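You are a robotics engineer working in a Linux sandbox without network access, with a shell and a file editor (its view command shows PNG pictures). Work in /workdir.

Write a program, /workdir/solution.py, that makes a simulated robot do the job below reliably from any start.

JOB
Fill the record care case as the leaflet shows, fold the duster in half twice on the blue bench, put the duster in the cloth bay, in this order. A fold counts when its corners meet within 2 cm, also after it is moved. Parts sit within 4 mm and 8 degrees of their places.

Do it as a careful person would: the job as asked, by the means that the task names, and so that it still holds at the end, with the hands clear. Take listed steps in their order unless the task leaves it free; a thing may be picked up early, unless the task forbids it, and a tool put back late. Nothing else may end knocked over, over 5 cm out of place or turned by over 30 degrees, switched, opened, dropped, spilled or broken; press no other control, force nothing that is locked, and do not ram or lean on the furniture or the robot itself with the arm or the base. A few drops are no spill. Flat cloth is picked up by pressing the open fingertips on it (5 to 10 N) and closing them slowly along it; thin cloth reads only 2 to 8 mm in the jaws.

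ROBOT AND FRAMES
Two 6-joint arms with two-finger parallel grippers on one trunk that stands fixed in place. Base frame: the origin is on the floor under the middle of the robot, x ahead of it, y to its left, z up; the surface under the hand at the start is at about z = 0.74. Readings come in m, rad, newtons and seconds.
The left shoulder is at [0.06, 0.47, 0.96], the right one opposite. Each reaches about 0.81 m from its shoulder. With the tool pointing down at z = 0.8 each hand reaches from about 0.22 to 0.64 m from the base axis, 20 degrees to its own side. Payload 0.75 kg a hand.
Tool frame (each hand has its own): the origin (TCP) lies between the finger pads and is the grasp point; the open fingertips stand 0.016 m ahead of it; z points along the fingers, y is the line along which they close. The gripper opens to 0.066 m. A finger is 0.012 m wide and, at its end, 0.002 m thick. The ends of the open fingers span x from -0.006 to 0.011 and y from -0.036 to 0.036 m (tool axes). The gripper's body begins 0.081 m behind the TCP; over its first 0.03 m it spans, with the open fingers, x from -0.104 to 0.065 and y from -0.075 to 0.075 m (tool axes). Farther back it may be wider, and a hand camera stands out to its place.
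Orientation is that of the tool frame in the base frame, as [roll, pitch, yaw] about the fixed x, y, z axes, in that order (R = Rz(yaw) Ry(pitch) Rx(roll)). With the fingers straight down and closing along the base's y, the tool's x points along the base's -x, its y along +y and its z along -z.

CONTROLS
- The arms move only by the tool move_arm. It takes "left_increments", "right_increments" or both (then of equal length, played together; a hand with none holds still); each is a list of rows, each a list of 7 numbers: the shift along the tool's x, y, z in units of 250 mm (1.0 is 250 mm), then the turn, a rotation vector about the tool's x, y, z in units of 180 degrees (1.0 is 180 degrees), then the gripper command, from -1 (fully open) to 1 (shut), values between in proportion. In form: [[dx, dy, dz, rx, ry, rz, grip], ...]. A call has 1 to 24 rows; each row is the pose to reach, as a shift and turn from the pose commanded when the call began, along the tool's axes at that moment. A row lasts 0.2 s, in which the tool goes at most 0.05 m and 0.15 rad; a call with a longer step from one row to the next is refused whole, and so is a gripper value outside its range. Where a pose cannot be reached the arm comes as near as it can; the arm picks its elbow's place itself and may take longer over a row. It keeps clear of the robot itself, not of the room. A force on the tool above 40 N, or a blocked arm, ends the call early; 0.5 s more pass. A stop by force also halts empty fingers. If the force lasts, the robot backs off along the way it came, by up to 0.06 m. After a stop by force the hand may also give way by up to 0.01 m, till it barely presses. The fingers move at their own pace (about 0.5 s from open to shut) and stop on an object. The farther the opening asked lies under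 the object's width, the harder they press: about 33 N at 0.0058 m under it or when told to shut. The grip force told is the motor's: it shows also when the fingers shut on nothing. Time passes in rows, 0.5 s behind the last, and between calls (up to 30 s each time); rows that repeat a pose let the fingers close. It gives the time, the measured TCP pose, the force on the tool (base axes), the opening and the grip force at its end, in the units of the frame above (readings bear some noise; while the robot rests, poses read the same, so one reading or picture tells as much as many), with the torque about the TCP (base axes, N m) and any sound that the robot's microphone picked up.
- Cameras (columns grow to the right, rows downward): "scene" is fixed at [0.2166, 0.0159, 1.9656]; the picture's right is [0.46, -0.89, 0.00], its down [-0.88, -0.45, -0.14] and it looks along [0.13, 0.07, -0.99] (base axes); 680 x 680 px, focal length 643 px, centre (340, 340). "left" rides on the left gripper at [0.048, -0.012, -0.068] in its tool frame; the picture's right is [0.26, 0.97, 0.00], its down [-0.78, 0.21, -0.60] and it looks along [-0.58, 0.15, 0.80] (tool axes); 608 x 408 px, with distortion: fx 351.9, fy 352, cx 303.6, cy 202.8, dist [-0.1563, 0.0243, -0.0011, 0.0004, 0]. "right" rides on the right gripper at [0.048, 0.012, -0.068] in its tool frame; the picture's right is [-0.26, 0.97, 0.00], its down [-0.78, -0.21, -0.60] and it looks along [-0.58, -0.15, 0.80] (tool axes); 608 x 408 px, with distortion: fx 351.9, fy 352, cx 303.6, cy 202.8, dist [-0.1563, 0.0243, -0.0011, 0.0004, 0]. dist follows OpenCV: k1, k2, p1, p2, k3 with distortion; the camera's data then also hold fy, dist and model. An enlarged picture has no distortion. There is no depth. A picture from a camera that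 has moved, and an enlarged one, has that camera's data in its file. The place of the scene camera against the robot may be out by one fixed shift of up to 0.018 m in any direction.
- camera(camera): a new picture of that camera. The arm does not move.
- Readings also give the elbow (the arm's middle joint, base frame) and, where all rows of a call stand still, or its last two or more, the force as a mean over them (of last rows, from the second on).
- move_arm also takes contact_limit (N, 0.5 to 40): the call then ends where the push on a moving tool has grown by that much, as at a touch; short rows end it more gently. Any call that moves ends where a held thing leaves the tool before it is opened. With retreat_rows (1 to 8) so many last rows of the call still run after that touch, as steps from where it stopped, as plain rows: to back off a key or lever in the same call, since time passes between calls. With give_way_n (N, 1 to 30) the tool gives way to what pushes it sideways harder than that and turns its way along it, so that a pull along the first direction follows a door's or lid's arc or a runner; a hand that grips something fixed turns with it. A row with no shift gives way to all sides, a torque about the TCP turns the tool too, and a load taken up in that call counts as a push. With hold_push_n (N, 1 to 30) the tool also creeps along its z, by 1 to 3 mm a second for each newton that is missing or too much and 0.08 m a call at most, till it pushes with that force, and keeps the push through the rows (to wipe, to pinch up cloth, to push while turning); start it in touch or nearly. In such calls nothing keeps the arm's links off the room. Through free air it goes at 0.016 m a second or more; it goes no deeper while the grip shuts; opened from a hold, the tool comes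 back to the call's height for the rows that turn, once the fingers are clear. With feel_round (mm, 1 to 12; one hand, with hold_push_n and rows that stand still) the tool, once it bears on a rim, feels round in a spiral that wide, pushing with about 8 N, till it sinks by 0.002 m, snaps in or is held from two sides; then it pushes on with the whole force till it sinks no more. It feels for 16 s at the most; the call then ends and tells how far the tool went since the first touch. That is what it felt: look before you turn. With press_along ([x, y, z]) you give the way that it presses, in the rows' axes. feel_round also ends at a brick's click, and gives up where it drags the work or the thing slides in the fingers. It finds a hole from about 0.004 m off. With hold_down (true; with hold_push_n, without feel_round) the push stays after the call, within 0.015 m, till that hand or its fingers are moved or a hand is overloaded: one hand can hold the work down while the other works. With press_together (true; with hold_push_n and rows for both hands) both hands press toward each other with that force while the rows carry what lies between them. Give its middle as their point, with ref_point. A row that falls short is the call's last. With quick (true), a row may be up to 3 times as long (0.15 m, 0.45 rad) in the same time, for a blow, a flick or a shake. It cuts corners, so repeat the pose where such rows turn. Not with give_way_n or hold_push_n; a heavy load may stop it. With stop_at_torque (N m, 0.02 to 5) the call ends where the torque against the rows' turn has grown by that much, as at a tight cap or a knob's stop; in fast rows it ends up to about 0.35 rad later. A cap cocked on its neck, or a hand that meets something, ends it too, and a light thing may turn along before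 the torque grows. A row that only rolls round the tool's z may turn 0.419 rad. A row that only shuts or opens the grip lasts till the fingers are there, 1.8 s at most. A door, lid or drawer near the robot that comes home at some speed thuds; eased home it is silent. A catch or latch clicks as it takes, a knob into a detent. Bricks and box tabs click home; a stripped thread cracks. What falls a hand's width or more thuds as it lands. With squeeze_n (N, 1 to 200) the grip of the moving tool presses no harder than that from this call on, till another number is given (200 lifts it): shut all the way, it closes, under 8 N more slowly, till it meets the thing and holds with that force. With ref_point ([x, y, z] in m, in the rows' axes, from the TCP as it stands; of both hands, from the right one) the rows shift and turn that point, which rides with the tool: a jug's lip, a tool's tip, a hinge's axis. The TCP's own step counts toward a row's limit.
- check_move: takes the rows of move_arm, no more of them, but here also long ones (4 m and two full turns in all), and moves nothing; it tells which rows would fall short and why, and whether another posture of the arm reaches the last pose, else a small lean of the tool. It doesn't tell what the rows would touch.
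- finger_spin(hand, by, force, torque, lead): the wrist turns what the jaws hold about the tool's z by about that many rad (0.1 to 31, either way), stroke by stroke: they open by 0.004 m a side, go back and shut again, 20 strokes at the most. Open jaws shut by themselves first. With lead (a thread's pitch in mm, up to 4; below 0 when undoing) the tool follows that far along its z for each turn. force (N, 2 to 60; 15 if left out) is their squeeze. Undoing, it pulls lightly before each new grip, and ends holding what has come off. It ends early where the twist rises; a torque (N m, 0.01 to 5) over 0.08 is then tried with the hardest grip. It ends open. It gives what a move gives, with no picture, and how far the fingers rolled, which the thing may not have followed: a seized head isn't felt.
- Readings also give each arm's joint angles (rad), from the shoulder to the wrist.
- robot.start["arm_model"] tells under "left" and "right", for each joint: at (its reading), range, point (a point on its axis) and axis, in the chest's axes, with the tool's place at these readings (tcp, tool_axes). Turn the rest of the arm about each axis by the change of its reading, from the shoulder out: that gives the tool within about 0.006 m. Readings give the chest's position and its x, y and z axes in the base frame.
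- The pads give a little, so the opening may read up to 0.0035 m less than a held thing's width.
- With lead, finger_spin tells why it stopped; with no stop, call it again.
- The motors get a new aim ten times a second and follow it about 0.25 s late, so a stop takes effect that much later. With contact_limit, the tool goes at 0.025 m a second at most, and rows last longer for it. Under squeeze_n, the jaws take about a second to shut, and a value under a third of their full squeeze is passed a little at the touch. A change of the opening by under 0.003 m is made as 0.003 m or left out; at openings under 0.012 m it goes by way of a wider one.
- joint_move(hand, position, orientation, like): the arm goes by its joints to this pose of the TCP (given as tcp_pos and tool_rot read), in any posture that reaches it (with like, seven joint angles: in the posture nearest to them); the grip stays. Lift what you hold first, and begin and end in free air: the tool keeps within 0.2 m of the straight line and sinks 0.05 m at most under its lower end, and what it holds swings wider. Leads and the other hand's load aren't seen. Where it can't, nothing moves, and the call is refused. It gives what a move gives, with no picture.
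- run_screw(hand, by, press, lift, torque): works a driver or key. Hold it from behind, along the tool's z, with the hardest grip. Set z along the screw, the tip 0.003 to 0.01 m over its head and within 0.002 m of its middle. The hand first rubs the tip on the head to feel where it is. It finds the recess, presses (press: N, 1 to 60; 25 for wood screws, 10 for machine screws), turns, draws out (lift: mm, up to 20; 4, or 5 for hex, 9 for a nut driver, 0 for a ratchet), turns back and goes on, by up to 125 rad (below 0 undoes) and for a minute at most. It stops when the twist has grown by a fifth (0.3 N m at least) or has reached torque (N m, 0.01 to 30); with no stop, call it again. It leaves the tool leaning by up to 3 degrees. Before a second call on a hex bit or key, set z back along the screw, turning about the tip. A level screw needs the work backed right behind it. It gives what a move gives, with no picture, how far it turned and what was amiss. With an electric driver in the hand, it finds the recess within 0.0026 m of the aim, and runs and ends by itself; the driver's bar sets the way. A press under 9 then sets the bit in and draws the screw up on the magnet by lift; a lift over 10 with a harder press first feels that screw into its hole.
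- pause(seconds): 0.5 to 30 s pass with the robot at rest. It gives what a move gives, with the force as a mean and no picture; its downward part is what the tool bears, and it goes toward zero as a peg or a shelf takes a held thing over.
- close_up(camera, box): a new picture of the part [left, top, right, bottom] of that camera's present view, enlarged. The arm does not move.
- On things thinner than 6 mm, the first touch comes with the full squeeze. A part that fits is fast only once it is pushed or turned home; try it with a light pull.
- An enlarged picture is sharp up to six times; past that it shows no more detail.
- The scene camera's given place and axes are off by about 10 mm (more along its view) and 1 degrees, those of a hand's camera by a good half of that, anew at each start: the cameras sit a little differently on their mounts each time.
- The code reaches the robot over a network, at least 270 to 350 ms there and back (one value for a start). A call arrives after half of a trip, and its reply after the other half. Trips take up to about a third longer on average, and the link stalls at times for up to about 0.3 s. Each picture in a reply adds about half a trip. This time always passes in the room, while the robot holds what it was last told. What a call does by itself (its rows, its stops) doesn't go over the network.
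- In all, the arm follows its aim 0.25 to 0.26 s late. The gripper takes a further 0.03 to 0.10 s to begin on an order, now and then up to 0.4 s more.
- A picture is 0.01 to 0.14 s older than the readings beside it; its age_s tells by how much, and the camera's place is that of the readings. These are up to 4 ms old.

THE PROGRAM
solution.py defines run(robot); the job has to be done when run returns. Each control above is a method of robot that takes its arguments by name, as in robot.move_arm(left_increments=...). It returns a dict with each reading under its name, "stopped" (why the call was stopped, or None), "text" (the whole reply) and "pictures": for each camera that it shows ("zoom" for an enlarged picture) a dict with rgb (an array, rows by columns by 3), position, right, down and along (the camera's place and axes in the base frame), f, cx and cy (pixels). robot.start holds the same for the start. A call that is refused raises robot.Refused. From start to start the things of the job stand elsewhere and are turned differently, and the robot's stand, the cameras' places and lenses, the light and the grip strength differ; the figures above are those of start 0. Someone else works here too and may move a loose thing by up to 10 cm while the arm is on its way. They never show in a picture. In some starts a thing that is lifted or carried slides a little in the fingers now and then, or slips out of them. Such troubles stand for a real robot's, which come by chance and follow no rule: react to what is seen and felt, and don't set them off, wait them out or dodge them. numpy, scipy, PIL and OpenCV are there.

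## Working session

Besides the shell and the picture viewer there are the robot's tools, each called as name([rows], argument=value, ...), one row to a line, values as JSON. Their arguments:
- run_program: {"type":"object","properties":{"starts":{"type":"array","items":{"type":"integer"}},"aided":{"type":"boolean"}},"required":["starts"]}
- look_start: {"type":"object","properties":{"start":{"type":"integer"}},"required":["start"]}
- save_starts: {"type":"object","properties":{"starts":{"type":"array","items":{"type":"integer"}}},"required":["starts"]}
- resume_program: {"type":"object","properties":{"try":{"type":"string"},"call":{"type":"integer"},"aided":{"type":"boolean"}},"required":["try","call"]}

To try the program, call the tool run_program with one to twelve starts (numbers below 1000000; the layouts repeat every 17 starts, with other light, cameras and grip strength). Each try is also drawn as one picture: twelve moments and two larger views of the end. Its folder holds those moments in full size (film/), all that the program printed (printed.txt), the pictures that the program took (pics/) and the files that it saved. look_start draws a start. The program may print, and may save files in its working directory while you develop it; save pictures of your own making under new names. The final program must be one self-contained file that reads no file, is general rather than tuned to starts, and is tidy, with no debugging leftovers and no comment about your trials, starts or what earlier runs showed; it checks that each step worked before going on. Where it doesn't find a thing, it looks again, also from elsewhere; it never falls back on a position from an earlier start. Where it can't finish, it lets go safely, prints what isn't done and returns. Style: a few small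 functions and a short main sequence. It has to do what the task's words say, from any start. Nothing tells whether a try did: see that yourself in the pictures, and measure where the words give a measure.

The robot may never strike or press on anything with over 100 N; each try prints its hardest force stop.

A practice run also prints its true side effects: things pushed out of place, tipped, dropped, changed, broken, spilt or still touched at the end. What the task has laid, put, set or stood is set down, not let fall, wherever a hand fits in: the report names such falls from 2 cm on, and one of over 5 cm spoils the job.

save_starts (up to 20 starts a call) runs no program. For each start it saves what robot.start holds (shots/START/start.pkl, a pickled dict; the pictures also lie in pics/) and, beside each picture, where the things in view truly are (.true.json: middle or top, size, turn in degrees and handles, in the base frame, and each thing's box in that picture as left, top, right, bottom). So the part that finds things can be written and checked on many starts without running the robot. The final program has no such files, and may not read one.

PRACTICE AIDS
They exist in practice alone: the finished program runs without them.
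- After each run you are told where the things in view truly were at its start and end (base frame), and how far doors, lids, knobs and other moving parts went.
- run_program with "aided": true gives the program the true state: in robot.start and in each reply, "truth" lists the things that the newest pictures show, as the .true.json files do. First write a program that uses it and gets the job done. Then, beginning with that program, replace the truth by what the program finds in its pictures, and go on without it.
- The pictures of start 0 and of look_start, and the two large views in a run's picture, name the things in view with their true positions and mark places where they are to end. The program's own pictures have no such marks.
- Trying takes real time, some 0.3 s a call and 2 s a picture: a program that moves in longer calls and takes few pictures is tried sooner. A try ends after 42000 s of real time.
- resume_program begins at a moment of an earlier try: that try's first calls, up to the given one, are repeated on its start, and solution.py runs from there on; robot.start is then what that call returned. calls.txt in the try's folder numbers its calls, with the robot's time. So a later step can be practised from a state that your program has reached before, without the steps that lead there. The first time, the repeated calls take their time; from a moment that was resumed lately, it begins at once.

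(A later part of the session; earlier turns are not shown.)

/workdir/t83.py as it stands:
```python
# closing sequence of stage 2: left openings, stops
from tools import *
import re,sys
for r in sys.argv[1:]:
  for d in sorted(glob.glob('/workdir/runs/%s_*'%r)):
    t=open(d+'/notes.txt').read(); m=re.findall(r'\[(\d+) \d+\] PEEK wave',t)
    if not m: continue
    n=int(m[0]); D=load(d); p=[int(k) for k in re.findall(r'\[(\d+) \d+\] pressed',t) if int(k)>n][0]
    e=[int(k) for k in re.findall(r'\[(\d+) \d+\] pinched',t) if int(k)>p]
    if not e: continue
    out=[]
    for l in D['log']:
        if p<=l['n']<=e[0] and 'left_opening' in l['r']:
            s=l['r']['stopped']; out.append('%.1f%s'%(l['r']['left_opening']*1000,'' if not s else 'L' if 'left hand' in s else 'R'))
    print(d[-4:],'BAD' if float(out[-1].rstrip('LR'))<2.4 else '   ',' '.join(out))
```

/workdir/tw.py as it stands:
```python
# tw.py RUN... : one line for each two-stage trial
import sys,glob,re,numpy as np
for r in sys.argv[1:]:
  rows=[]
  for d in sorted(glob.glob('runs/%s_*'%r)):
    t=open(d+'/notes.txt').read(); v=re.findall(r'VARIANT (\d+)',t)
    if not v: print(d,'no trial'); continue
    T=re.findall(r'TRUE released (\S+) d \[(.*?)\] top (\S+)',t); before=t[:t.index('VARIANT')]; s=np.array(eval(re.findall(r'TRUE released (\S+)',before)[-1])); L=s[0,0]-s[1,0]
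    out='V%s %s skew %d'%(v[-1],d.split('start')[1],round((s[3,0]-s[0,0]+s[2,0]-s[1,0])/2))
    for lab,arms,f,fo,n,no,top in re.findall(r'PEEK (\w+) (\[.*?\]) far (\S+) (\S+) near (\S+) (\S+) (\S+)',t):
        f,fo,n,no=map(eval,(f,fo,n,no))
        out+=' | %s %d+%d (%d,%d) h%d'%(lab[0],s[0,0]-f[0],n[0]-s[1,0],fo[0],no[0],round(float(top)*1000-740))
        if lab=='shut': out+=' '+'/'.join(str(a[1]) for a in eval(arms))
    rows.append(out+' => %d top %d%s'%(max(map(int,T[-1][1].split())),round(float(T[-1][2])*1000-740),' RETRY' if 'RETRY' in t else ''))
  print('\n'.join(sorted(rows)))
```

run_program(starts=[1905,1908,1840,1854,1942,1861,1871,1927,157,2012,2013,2014], aided=true)

```text
start 1905: the program ran to its end; ended at 379 s after 169 calls; force stops 0; side effects: none; picture: runs/176_start1905/film.png
truly, at the start (base frame, m): wash bottle middle [0.651, -0.145, 0.788], turned -109.0 degrees; stylus fluid bottle middle [0.596, -0.24, 0.771], turned -86.0 degrees; stylus brush middle [0.539, -0.373, 0.761], turned -102.0 degrees; record weight middle [0.619, -0.073, 0.762], turned -94.0 degrees; single adapter middle [0.542, -0.129, 0.754], turned -108.0 degrees; bubble level middle [0.643, -0.209, 0.753], turned -93.0 degrees; record brush middle [0.581, 0.018, 0.755], turned -45.0 degrees; spare stylus pod middle [0.547, -0.258, 0.756], turned -78.0 degrees; duster middle [0.47, 0.271, 0.742], its own corners [[0.301, 0.39, 0.741], [0.341, 0.115, 0.741], [0.637, 0.146, 0.741], [0.594, 0.438, 0.741]], 98% lying open; blue bench top [0.625, 0.1, 0.74], turned -90.0 degrees; cloth bay top [0.4, -0.071, 0.746], turned -90.0 degrees; record care case middle [0.4, -0.155, 0.755], turned -90.0 degrees
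truly, at the end (base frame, m): wash bottle middle [0.651, -0.145, 0.788], turned -109.0 degrees; stylus fluid bottle middle [0.596, -0.24, 0.771], turned -86.0 degrees; stylus brush middle [0.539, -0.373, 0.761], turned -102.0 degrees; record weight middle [0.619, -0.073, 0.762], turned -94.0 degrees; single adapter middle [0.542, -0.129, 0.754], turned -108.0 degrees; bubble level middle [0.643, -0.209, 0.753], turned -93.0 degrees; record brush middle [0.581, 0.018, 0.755], turned -45.0 degrees; spare stylus pod middle [0.547, -0.258, 0.756], turned -78.0 degrees; duster middle [0.342, 0.156, 0.742], its own corners [[0.273, 0.226, 0.741], [0.273, 0.227, 0.743], [0.269, 0.228, 0.741], [0.269, 0.219, 0.741]], 26% lying open; blue bench top [0.625, 0.1, 0.74], turned -90.0 degrees; cloth bay top [0.4, -0.071, 0.746], turned -90.0 degrees

start 1908: the program ran to its end; ended at 381 s after 160 calls; force stops 0; side effects: none; picture: runs/176_start1908/film.png
truly, at the start (base frame, m): wash bottle middle [0.652, -0.155, 0.788], turned -71.0 degrees; stylus fluid bottle middle [0.707, -0.162, 0.771], turned -68.0 degrees; stylus brush middle [0.587, -0.321, 0.761], turned -76.0 degrees; record weight middle [0.635, -0.061, 0.762], turned -55.0 degrees; single adapter middle [0.554, -0.172, 0.754], turned -95.0 degrees; bubble level middle [0.549, -0.273, 0.753], turned -105.0 degrees; record brush middle [0.542, -0.004, 0.755], turned -98.0 degrees; spare stylus pod middle [0.631, -0.255, 0.756], turned -56.0 degrees; duster middle [0.47, 0.271, 0.742], its own corners [[0.301, 0.39, 0.741], [0.341, 0.115, 0.741], [0.637, 0.146, 0.741], [0.594, 0.439, 0.741]], 98% lying open; blue bench top [0.625, 0.1, 0.74], turned -90.0 degrees; cloth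 bay top [0.4, -0.071, 0.746], turned -90.0 degrees; record care case middle [0.4, -0.155, 0.755], turned -90.0 degrees
truly, at the end (base frame, m): wash bottle middle [0.652, -0.155, 0.788], turned -71.0 degrees; stylus fluid bottle middle [0.707, -0.162, 0.771], turned -68.0 degrees; stylus brush middle [0.587, -0.321, 0.761], turned -76.0 degrees; record weight middle [0.635, -0.061, 0.762], turned -55.0 degrees; single adapter middle [0.554, -0.172, 0.754], turned -95.0 degrees; bubble level middle [0.549, -0.273, 0.753], turned -105.0 degrees; record brush middle [0.542, -0.004, 0.755], turned -98.0 degrees; spare stylus pod middle [0.631, -0.255, 0.756], turned -56.0 degrees; duster middle [0.342, 0.157, 0.742], its own corners [[0.274, 0.229, 0.741], [0.271, 0.227, 0.743], [0.27, 0.228, 0.742], [0.271, 0.227, 0.741]], 26% lying open; blue bench top [0.625, 0.1, 0.74], turned -90.0 degrees; cloth bay top [0.4, -0.071, 0.746], turned -90.0 degrees

start 1840: the program ran to its end; ended at 360 s after 159 calls; force stops 0; side effects: none; picture: runs/176_start1840/film.png
truly, at the start (base frame, m): wash bottle middle [0.652, -0.155, 0.788], turned -71.0 degrees; stylus fluid bottle middle [0.707, -0.162, 0.771], turned -68.0 degrees; stylus brush middle [0.587, -0.321, 0.761], turned -76.0 degrees; record weight middle [0.635, -0.061, 0.762], turned -55.0 degrees; single adapter middle [0.554, -0.172, 0.754], turned -95.0 degrees; bubble level middle [0.549, -0.273, 0.753], turned -105.0 degrees; record brush middle [0.542, -0.004, 0.755], turned -98.0 degrees; spare stylus pod middle [0.631, -0.255, 0.756], turned -56.0 degrees; duster middle [0.47, 0.271, 0.742], its own corners [[0.301, 0.39, 0.741], [0.341, 0.115, 0.741], [0.637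, 0.146, 0.741], [0.594, 0.439, 0.741]], 98% lying open; blue bench top [0.625, 0.1, 0.74], turned -90.0 degrees; cloth bay top [0.4, -0.071, 0.746], turned -90.0 degrees; record care case middle [0.4, -0.155, 0.755], turned -90.0 degrees
truly, at the end (base frame, m): wash bottle middle [0.652, -0.155, 0.788], turned -71.0 degrees; stylus fluid bottle middle [0.707, -0.162, 0.771], turned -68.0 degrees; stylus brush middle [0.587, -0.321, 0.761], turned -76.0 degrees; record weight middle [0.635, -0.061, 0.762], turned -55.0 degrees; single adapter middle [0.554, -0.172, 0.754], turned -95.0 degrees; bubble level middle [0.549, -0.273, 0.753], turned -105.0 degrees; record brush middle [0.542, -0.004, 0.755], turned -98.0 degrees; spare stylus pod middle [0.631, -0.255, 0.756], turned -56.0 degrees; duster middle [0.34, 0.156, 0.743], its own corners [[0.273, 0.231, 0.741], [0.272, 0.227, 0.743], [0.269, 0.227, 0.742], [0.271, 0.226, 0.741]], 26% lying open; blue bench top [0.625, 0.1, 0.74], turned -90.0 degrees; cloth bay top [0.4, -0.071, 0.746], turned -90.0 degrees

start 1854: the program ran to its end; ended at 375 s after 159 calls; force stops 0; side effects: none; picture: runs/176_start1854/film.png
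truly, at the start (base frame, m): wash bottle middle [0.651, -0.145, 0.788], turned -109.0 degrees; stylus fluid bottle middle [0.597, -0.24, 0.771], turned -86.0 degrees; stylus brush middle [0.54, -0.373, 0.761], turned -102.0 degrees; record weight middle [0.619, -0.072, 0.762], turned -94.0 degrees; single adapter middle [0.542, -0.129, 0.754], turned -108.0 degrees; bubble level middle [0.643, -0.209, 0.753], turned -93.0 degrees; record brush middle [0.581, 0.018, 0.755], turned -45.0 degrees; spare stylus pod middle [0.547, -0.257, 0.756], turned -78.0 degrees; duster middle [0.47, 0.271, 0.742], its own corners [[0.301, 0.39, 0.741], [0.341, 0.115, 0.741], [0.637, 0.146, 0.741], [0.594, 0.439, 0.741]], 98% lying open; blue bench top [0.625, 0.1, 0.74], turned -90.0 degrees; cloth bay top [0.4, -0.071, 0.746], turned -90.0 degrees; record care case middle [0.4, -0.155, 0.755], turned -90.0 degrees; leaflet middle [0.796, -0.077, 0.873], turned -91.0 degrees
truly, at the end (base frame, m): wash bottle middle [0.651, -0.145, 0.788], turned -109.0 degrees; stylus fluid bottle middle [0.597, -0.24, 0.771], turned -86.0 degrees; stylus brush middle [0.54, -0.373, 0.761], turned -102.0 degrees; record weight middle [0.619, -0.072, 0.762], turned -94.0 degrees; single adapter middle [0.542, -0.129, 0.754], turned -108.0 degrees; bubble level middle [0.643, -0.209, 0.753], turned -93.0 degrees; record brush middle [0.581, 0.018, 0.755], turned -45.0 degrees; spare stylus pod middle [0.547, -0.257, 0.756], turned -78.0 degrees; duster middle [0.347, 0.154, 0.742], its own corners [[0.275, 0.218, 0.741], [0.269, 0.218, 0.743], [0.27, 0.22, 0.742], [0.272, 0.216, 0.741]], 26% lying open; blue bench top [0.625, 0.1, 0.74], turned -90.0 degrees; cloth bay top [0.4, -0.071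, 0.746], turned -90.0 degrees

start 1942: the program ran to its end; ended at 391 s after 168 calls; force stops 0; side effects: none; picture: runs/176_start1942/film.png
truly, at the start (base frame, m): wash bottle middle [0.652, -0.155, 0.788], turned -71.0 degrees; stylus fluid bottle middle [0.706, -0.163, 0.771], turned -68.0 degrees; stylus brush middle [0.587, -0.321, 0.761], turned -76.0 degrees; record weight middle [0.635, -0.062, 0.762], turned -55.0 degrees; single adapter middle [0.554, -0.172, 0.754], turned -95.0 degrees; bubble level middle [0.549, -0.273, 0.753], turned -105.0 degrees; record brush middle [0.542, -0.004, 0.755], turned -98.0 degrees; spare stylus pod middle [0.63, -0.255, 0.756], turned -56.0 degrees; duster middle [0.47, 0.271, 0.742], its own corners [[0.301, 0.39, 0.741], [0.341, 0.115, 0.741], [0.637, 0.146, 0.741], [0.594, 0.438, 0.741]], 98% lying open; blue bench top [0.625, 0.1, 0.74], turned -90.0 degrees; cloth bay top [0.4, -0.071, 0.746], turned -90.0 degrees; record care case middle [0.4, -0.155, 0.755], turned -90.0 degrees
truly, at the end (base frame, m): wash bottle middle [0.652, -0.155, 0.788], turned -71.0 degrees; stylus fluid bottle middle [0.706, -0.163, 0.771], turned -68.0 degrees; stylus brush middle [0.587, -0.321, 0.761], turned -76.0 degrees; record weight middle [0.635, -0.062, 0.762], turned -55.0 degrees; single adapter middle [0.554, -0.172, 0.754], turned -95.0 degrees; bubble level middle [0.549, -0.273, 0.753], turned -105.0 degrees; record brush middle [0.542, -0.004, 0.755], turned -98.0 degrees; spare stylus pod middle [0.63, -0.255, 0.756], turned -56.0 degrees; duster middle [0.342, 0.153, 0.742], its own corners [[0.273, 0.225, 0.741], [0.272, 0.222, 0.743], [0.271, 0.224, 0.742], [0.271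, 0.223, 0.741]], 26% lying open; blue bench top [0.625, 0.1, 0.74], turned -90.0 degrees; cloth bay top [0.4, -0.071, 0.746], turned -90.0 degrees

start 1861: the program ran to its end; ended at 377 s after 163 calls; force stops 0; side effects: none; picture: runs/176_start1861/film.png
truly, at the start (base frame, m): wash bottle middle [0.616, -0.142, 0.788], turned -70.0 degrees; stylus fluid bottle middle [0.6, -0.244, 0.771], turned -57.0 degrees; stylus brush middle [0.507, -0.371, 0.761], turned -93.0 degrees; record weight middle [0.55, -0.088, 0.762], turned -85.0 degrees; single adapter middle [0.551, -0.167, 0.754], turned -82.0 degrees; bubble level middle [0.548, -0.248, 0.753], turned -85.0 degrees; record brush middle [0.567, 0.009, 0.755], turned -91.0 degrees; spare stylus pod middle [0.62, -0.322, 0.756], turned -108.0 degrees; duster middle [0.47, 0.271, 0.742], its own corners [[0.301, 0.39, 0.741], [0.341, 0.115, 0.741], [0.637, 0.146, 0.741], [0.594, 0.438, 0.741]], 98% lying open; blue bench top [0.625, 0.1, 0.74], turned -90.0 degrees; cloth bay top [0.4, -0.071, 0.746], turned -90.0 degrees; record care case middle [0.4, -0.155, 0.755], turned -90.0 degrees
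truly, at the end (base frame, m): wash bottle middle [0.616, -0.142, 0.788], turned -70.0 degrees; stylus fluid bottle middle [0.6, -0.244, 0.771], turned -57.0 degrees; stylus brush middle [0.507, -0.371, 0.761], turned -93.0 degrees; record weight middle [0.55, -0.088, 0.762], turned -85.0 degrees; single adapter middle [0.551, -0.167, 0.754], turned -82.0 degrees; bubble level middle [0.548, -0.248, 0.753], turned -85.0 degrees; record brush middle [0.567, 0.009, 0.755], turned -91.0 degrees; spare stylus pod middle [0.62, -0.322, 0.756], turned -108.0 degrees; duster middle [0.343, 0.154, 0.742], its own corners [[0.274, 0.226, 0.741], [0.273, 0.223, 0.744], [0.271, 0.224, 0.742], [0.271, 0.224, 0.741]], 27% lying open; blue bench top [0.625, 0.1, 0.74], turned -90.0 degrees; cloth bay top [0.4, -0.071, 0.746], turned -90.0 degrees

start 1871: the program ran to its end; ended at 388 s after 170 calls; force stops 0; side effects: none; picture: runs/176_start1871/film.png
truly, at the start (base frame, m): wash bottle middle [0.651, -0.145, 0.788], turned -109.0 degrees; stylus fluid bottle middle [0.596, -0.24, 0.771], turned -86.0 degrees; stylus brush middle [0.539, -0.373, 0.761], turned -102.0 degrees; record weight middle [0.619, -0.073, 0.762], turned -94.0 degrees; single adapter middle [0.542, -0.129, 0.754], turned -108.0 degrees; bubble level middle [0.643, -0.209, 0.753], turned -93.0 degrees; record brush middle [0.581, 0.018, 0.755], turned -45.0 degrees; spare stylus pod middle [0.547, -0.258, 0.756], turned -78.0 degrees; duster middle [0.47, 0.271, 0.742], its own corners [[0.301, 0.39, 0.741], [0.341, 0.115, 0.741], [0.637, 0.146, 0.741], [0.594, 0.438, 0.741]], 98% lying open; blue bench top [0.625, 0.1, 0.74], turned -90.0 degrees; cloth bay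 top [0.4, -0.071, 0.746], turned -90.0 degrees; record care case middle [0.4, -0.155, 0.755], turned -90.0 degrees
truly, at the end (base frame, m): wash bottle middle [0.651, -0.145, 0.788], turned -109.0 degrees; stylus fluid bottle middle [0.596, -0.24, 0.771], turned -86.0 degrees; stylus brush middle [0.539, -0.373, 0.761], turned -102.0 degrees; record weight middle [0.619, -0.073, 0.762], turned -94.0 degrees; single adapter middle [0.542, -0.129, 0.754], turned -108.0 degrees; bubble level middle [0.643, -0.209, 0.753], turned -93.0 degrees; record brush middle [0.581, 0.018, 0.755], turned -45.0 degrees; spare stylus pod middle [0.547, -0.258, 0.756], turned -78.0 degrees; duster middle [0.348, 0.153, 0.742], its own corners [[0.274, 0.217, 0.741], [0.271, 0.216, 0.743], [0.27, 0.218, 0.742], [0.27, 0.214, 0.741]], 26% lying open; blue bench top [0.625, 0.1, 0.74], turned -90.0 degrees; cloth bay top [0.4, -0.071, 0.746], turned -90.0 degrees

start 1927: the program ran to its end; ended at 494 s after 218 calls; force stops 0; side effects: none; picture: runs/176_start1927/film.png
truly, at the start (base frame, m): wash bottle middle [0.654, -0.119, 0.788], turned -104.0 degrees; stylus fluid bottle middle [0.691, -0.204, 0.771], turned -108.0 degrees; stylus brush middle [0.551, -0.305, 0.761], turned -102.0 degrees; record weight middle [0.633, -0.049, 0.762], turned -87.0 degrees; single adapter middle [0.566, -0.147, 0.754], turned -69.0 degrees; bubble level middle [0.608, -0.239, 0.753], turned -111.0 degrees; record brush middle [0.545, -0.042, 0.755], turned -100.0 degrees; spare stylus pod middle [0.548, -0.225, 0.756], turned -54.0 degrees; duster middle [0.47, 0.271, 0.742], its own corners [[0.301, 0.39, 0.741], [0.341, 0.115, 0.741], [0.637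, 0.146, 0.741], [0.594, 0.438, 0.741]], 98% lying open; blue bench top [0.625, 0.1, 0.74], turned -90.0 degrees; cloth bay top [0.4, -0.071, 0.746], turned -90.0 degrees; record care case middle [0.4, -0.155, 0.755], turned -90.0 degrees
truly, at the end (base frame, m): wash bottle middle [0.654, -0.119, 0.788], turned -104.0 degrees; stylus fluid bottle middle [0.691, -0.204, 0.771], turned -108.0 degrees; stylus brush middle [0.551, -0.305, 0.761], turned -102.0 degrees; record weight middle [0.633, -0.049, 0.762], turned -87.0 degrees; single adapter middle [0.566, -0.147, 0.754], turned -69.0 degrees; bubble level middle [0.608, -0.239, 0.753], turned -111.0 degrees; record brush middle [0.545, -0.042, 0.755], turned -100.0 degrees; spare stylus pod middle [0.548, -0.225, 0.756], turned -54.0 degrees; duster middle [0.343, 0.154, 0.743], its own corners [[0.273, 0.223, 0.741], [0.27, 0.218, 0.744], [0.27, 0.22, 0.742], [0.271, 0.224, 0.742]], 27% lying open; blue bench top [0.625, 0.1, 0.74], turned -90.0 degrees; cloth bay top [0.4, -0.071, 0.746], turned -90.0 degrees

start 157: the program ran to its end; ended at 418 s after 173 calls; force stops 0; side effects: none; picture: runs/176_start157/film.png
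truly, at the start (base frame, m): wash bottle middle [0.652, -0.155, 0.788], turned -71.0 degrees; stylus fluid bottle middle [0.706, -0.163, 0.771], turned -68.0 degrees; stylus brush middle [0.587, -0.321, 0.761], turned -76.0 degrees; record weight middle [0.635, -0.062, 0.762], turned -55.0 degrees; single adapter middle [0.554, -0.172, 0.754], turned -95.0 degrees; bubble level middle [0.549, -0.273, 0.753], turned -105.0 degrees; record brush middle [0.542, -0.004, 0.755], turned -98.0 degrees; spare stylus pod middle [0.63, -0.255, 0.756], turned -56.0 degrees; duster middle [0.47, 0.271, 0.742], its own corners [[0.301, 0.39, 0.741], [0.341, 0.115, 0.741], [0.637, 0.146, 0.741], [0.594, 0.438, 0.741]], 98% lying open; blue bench top [0.625, 0.1, 0.74], turned -90.0 degrees; cloth bay top [0.4, -0.071, 0.746], turned -90.0 degrees; record care case middle [0.4, -0.155, 0.755], turned -90.0 degrees
truly, at the end (base frame, m): wash bottle middle [0.652, -0.155, 0.788], turned -71.0 degrees; stylus fluid bottle middle [0.706, -0.163, 0.771], turned -68.0 degrees; stylus brush middle [0.587, -0.321, 0.761], turned -76.0 degrees; record weight middle [0.635, -0.062, 0.762], turned -55.0 degrees; single adapter middle [0.554, -0.172, 0.754], turned -95.0 degrees; bubble level middle [0.549, -0.273, 0.753], turned -105.0 degrees; record brush middle [0.542, -0.004, 0.755], turned -98.0 degrees; spare stylus pod middle [0.63, -0.255, 0.756], turned -56.0 degrees; duster middle [0.343, 0.159, 0.742], its own corners [[0.278, 0.233, 0.741], [0.274, 0.229, 0.743], [0.272, 0.231, 0.742], [0.272, 0.229, 0.741]], 26% lying open; blue bench top [0.625, 0.1, 0.74], turned -90.0 degrees; cloth bay top [0.4, -0.071, 0.746], turned -90.0 degrees

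start 2012: the program ran to its end; ended at 375 s after 166 calls; force stops 0; side effects: none; picture: runs/176_start2012/film.png
truly, at the start (base frame, m): wash bottle middle [0.654, -0.119, 0.788], turned -104.0 degrees; stylus fluid bottle middle [0.691, -0.203, 0.771], turned -108.0 degrees; stylus brush middle [0.551, -0.305, 0.761], turned -102.0 degrees; record weight middle [0.633, -0.048, 0.762], turned -87.0 degrees; single adapter middle [0.566, -0.146, 0.754], turned -69.0 degrees; bubble level middle [0.608, -0.239, 0.753], turned -111.0 degrees; record brush middle [0.546, -0.042, 0.755], turned -100.0 degrees; spare stylus pod middle [0.548, -0.225, 0.756], turned -54.0 degrees; duster middle [0.47, 0.271, 0.742], its own corners [[0.301, 0.39, 0.741], [0.341, 0.115, 0.741], [0.637, 0.146, 0.741], [0.594, 0.439, 0.741]], 98% lying open; blue bench top [0.625, 0.1, 0.74], turned -90.0 degrees; cloth bay top [0.4, -0.071, 0.746], turned -90.0 degrees
truly, at the end (base frame, m): wash bottle middle [0.654, -0.119, 0.788], turned -104.0 degrees; stylus fluid bottle middle [0.691, -0.203, 0.771], turned -108.0 degrees; stylus brush middle [0.551, -0.305, 0.761], turned -102.0 degrees; record weight middle [0.633, -0.048, 0.762], turned -87.0 degrees; single adapter middle [0.566, -0.146, 0.754], turned -69.0 degrees; bubble level middle [0.608, -0.239, 0.753], turned -111.0 degrees; record brush middle [0.546, -0.042, 0.755], turned -100.0 degrees; spare stylus pod middle [0.548, -0.225, 0.756], turned -54.0 degrees; duster middle [0.348, 0.147, 0.743], its own corners [[0.272, 0.212, 0.741], [0.27, 0.208, 0.744], [0.269, 0.21, 0.742], [0.27, 0.209, 0.741]], 26% lying open; blue bench top [0.625, 0.1, 0.74], turned -90.0 degrees; cloth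 bay top [0.4, -0.071, 0.746], turned -90.0 degrees

start 2013: the program ran to its end; ended at 377 s after 161 calls; force stops 0; side effects: none; picture: runs/176_start2013/film.png
truly, at the start (base frame, m): wash bottle middle [0.683, -0.301, 0.788], turned -70.0 degrees; stylus fluid bottle middle [0.623, -0.301, 0.771], turned -59.0 degrees; stylus brush middle [0.65, -0.492, 0.761], turned -99.0 degrees; record weight middle [0.635, -0.212, 0.762], turned -78.0 degrees; single adapter middle [0.541, -0.311, 0.754], turned -95.0 degrees; bubble level middle [0.613, -0.451, 0.753], turned -89.0 degrees; record brush middle [0.543, -0.22, 0.755], turned -88.0 degrees; spare stylus pod middle [0.684, -0.413, 0.756], turned -61.0 degrees; duster middle [0.47, 0.071, 0.742], its own corners [[0.301, 0.19, 0.741], [0.341, -0.085, 0.741], [0.637, -0.054, 0.741], [0.594, 0.238, 0.741]], 98% lying open; blue bench top [0.625, -0.1, 0.74], turned -90.0 degrees; cloth bay top [0.4, -0.271, 0.746], turned -90.0 degrees; record care case middle [0.4, -0.355, 0.755], turned -90.0 degrees
truly, at the end (base frame, m): wash bottle middle [0.683, -0.301, 0.788], turned -70.0 degrees; stylus fluid bottle middle [0.623, -0.301, 0.771], turned -59.0 degrees; stylus brush middle [0.65, -0.492, 0.761], turned -99.0 degrees; record weight middle [0.635, -0.212, 0.762], turned -78.0 degrees; single adapter middle [0.541, -0.311, 0.754], turned -95.0 degrees; bubble level middle [0.613, -0.451, 0.753], turned -89.0 degrees; record brush middle [0.543, -0.22, 0.755], turned -88.0 degrees; spare stylus pod middle [0.684, -0.413, 0.756], turned -61.0 degrees; duster middle [0.348, 0.129, 0.751], its own corners [[0.303, 0.204, 0.741], [0.276, 0.202, 0.741], [0.349,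 0.152, 0.741], [0.362, 0.144, 0.741]], 24% lying open; blue bench top [0.625, -0.1, 0.74], turned -90.0 degrees; cloth bay top [0.4, -0.271, 0.746], turned -90.0 degrees; record care case middle [0.4, -0.355, 0.755], turned -90.0 degrees

start 2014: the program ran to its end; ended at 416 s after 169 calls; force stops 0; side effects: none; picture: runs/176_start2014/film.png
truly, at the start (base frame, m): wash bottle middle [0.616, -0.142, 0.788], turned -70.0 degrees; stylus fluid bottle middle [0.6, -0.244, 0.771], turned -57.0 degrees; stylus brush middle [0.507, -0.371, 0.761], turned -93.0 degrees; record weight middle [0.55, -0.088, 0.762], turned -85.0 degrees; single adapter middle [0.551, -0.167, 0.754], turned -82.0 degrees; bubble level middle [0.548, -0.248, 0.753], turned -85.0 degrees; record brush middle [0.567, 0.009, 0.755], turned -91.0 degrees; spare stylus pod middle [0.62, -0.322, 0.756], turned -108.0 degrees; duster middle [0.47, 0.271, 0.742], its own corners [[0.301, 0.39, 0.741], [0.341, 0.115, 0.741], [0.637, 0.146, 0.741], [0.594, 0.438, 0.741]], 98% lying open; blue bench top [0.625, 0.1, 0.74], turned -90.0 degrees; cloth bay top [0.4, -0.071, 0.746], turned -90.0 degrees; record care case middle [0.4, -0.155, 0.755], turned -90.0 degrees; leaflet middle [0.765, -0.087, 0.873], turned -93.0 degrees
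truly, at the end (base frame, m): wash bottle middle [0.616, -0.142, 0.788], turned -70.0 degrees; stylus fluid bottle middle [0.6, -0.244, 0.771], turned -57.0 degrees; stylus brush middle [0.507, -0.371, 0.761], turned -93.0 degrees; record weight middle [0.55, -0.088, 0.762], turned -85.0 degrees; single adapter middle [0.551, -0.167, 0.754], turned -82.0 degrees; bubble level middle [0.548, -0.248, 0.753], turned -85.0 degrees; record brush middle [0.567, 0.009, 0.755], turned -91.0 degrees; spare stylus pod middle [0.62, -0.322, 0.756], turned -108.0 degrees; duster middle [0.344, 0.156, 0.742], its own corners [[0.275, 0.227, 0.741], [0.274, 0.226, 0.744], [0.274, 0.228, 0.742], [0.274, 0.227, 0.741]], 27% lying open; blue bench top [0.625, 0.1, 0.74], turned -90.0 degrees; cloth bay top [0.4, -0.071, 0.746], turned -90.0 degrees
```

```bash
cd /workdir; python3 t81.py 176 | sort -k9; python3 t83.py 176
```

```text
176 apex  -2.0 out 13.0 open 28 | V0 157 skew 1 | w 9+10 (2,0) h21 | s 17+18 (1,0) h25 2.3/3.5 => 7 top 10
176 apex  -0.7 out 10.3 open 28 | V0 1871 skew 1 | w 8+10 (2,1) h20 | s 17+19 (2,0) h27 2.3/3.1 => 5 top 13
176 apex   0.3 out 10.5 open 28 | V0 1905 skew 0 | w 9+9 (2,0) h18 | s 17+21 (2,-1) h27 2.1/2.4 => 9 top 14
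176 apex  -2.2 out 12.2 open 28 | V0 1942 skew 1 | w 9+10 (1,0) h20 | s 14+23 (1,-1) h23 3.6/3.2 => 4 top 11
176 apex  -1.5 out 10.8 open 28 | V0 2012 skew -1 | w 7+13 (-1,-2) h20 | s 12+25 (-1,-3) h24 2.2/2.8 => 5 top 19
176 apex  -1.0 out 11.2 open 28 | V0 2014 skew -2 | w 8+11 (-1,-2) h20 | s 15+23 (0,-2) h29 3.4/3.0 => 3 top 11
176 apex  -1.5 out 11.5 open 28 | V1 1840 skew 0 | w 10+9 (2,-1) h20 | s 19+22 (2,-2) h28 3.6/2.4 => 6 top 17
176 apex  -2.5 out 10.8 open 28 | V1 1854 skew 2 | w 8+10 (3,2) h20 | s 14+21 (2,0) h27 2.4/3.0 => 6 top 16
176 apex  -3.2 out 11.1 open 28 | V1 1861 skew 0 | w 7+14 (0,-1) h21 | s 11+27 (0,-2) h24 3.2/3.1 => 4 top 10
176 apex  -1.5 out 11.0 open 28 | V1 1908 skew 0 | w 10+8 (1,-1) h20 | s 18+20 (1,-3) h27 3.2/2.3 => 4 top 12
176 apex  -1.5 out 12.8 open 28 | V1 1927 skew 1 | w 8+8 (2,0) h19 | s 20+16 (1,0) h22 1.8/3.2 => 7 top 18 RETRY
176 apex  -2.0 out 11.5 open 28 | V1 2013 skew -4 | w 8+9 (-4,-5) h20 | s 16+20 (-2,-5) h23 2.1/2.0 => 104 top 43
t157     28.2 7.4 7.4 3.5
1840     28.1 2.4 2.4 2.4
1854     28.1 3.2 3.2 3.0
1861     27.7 6.1 6.1 3.1
1871     27.7 6.2 6.2 3.1
1905     28.0 4.2 4.2 2.4
1908 BAD 28.1 2.5 2.5 2.3
1927     28.1 4.0 4.0 3.2
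1942     27.6 3.4 3.4 3.2
2012     28.2 3.2 3.2 2.8
2013 BAD 28.0 2.0 2.0 2.0
2014     28.5 3.4 3.4 3.0
```

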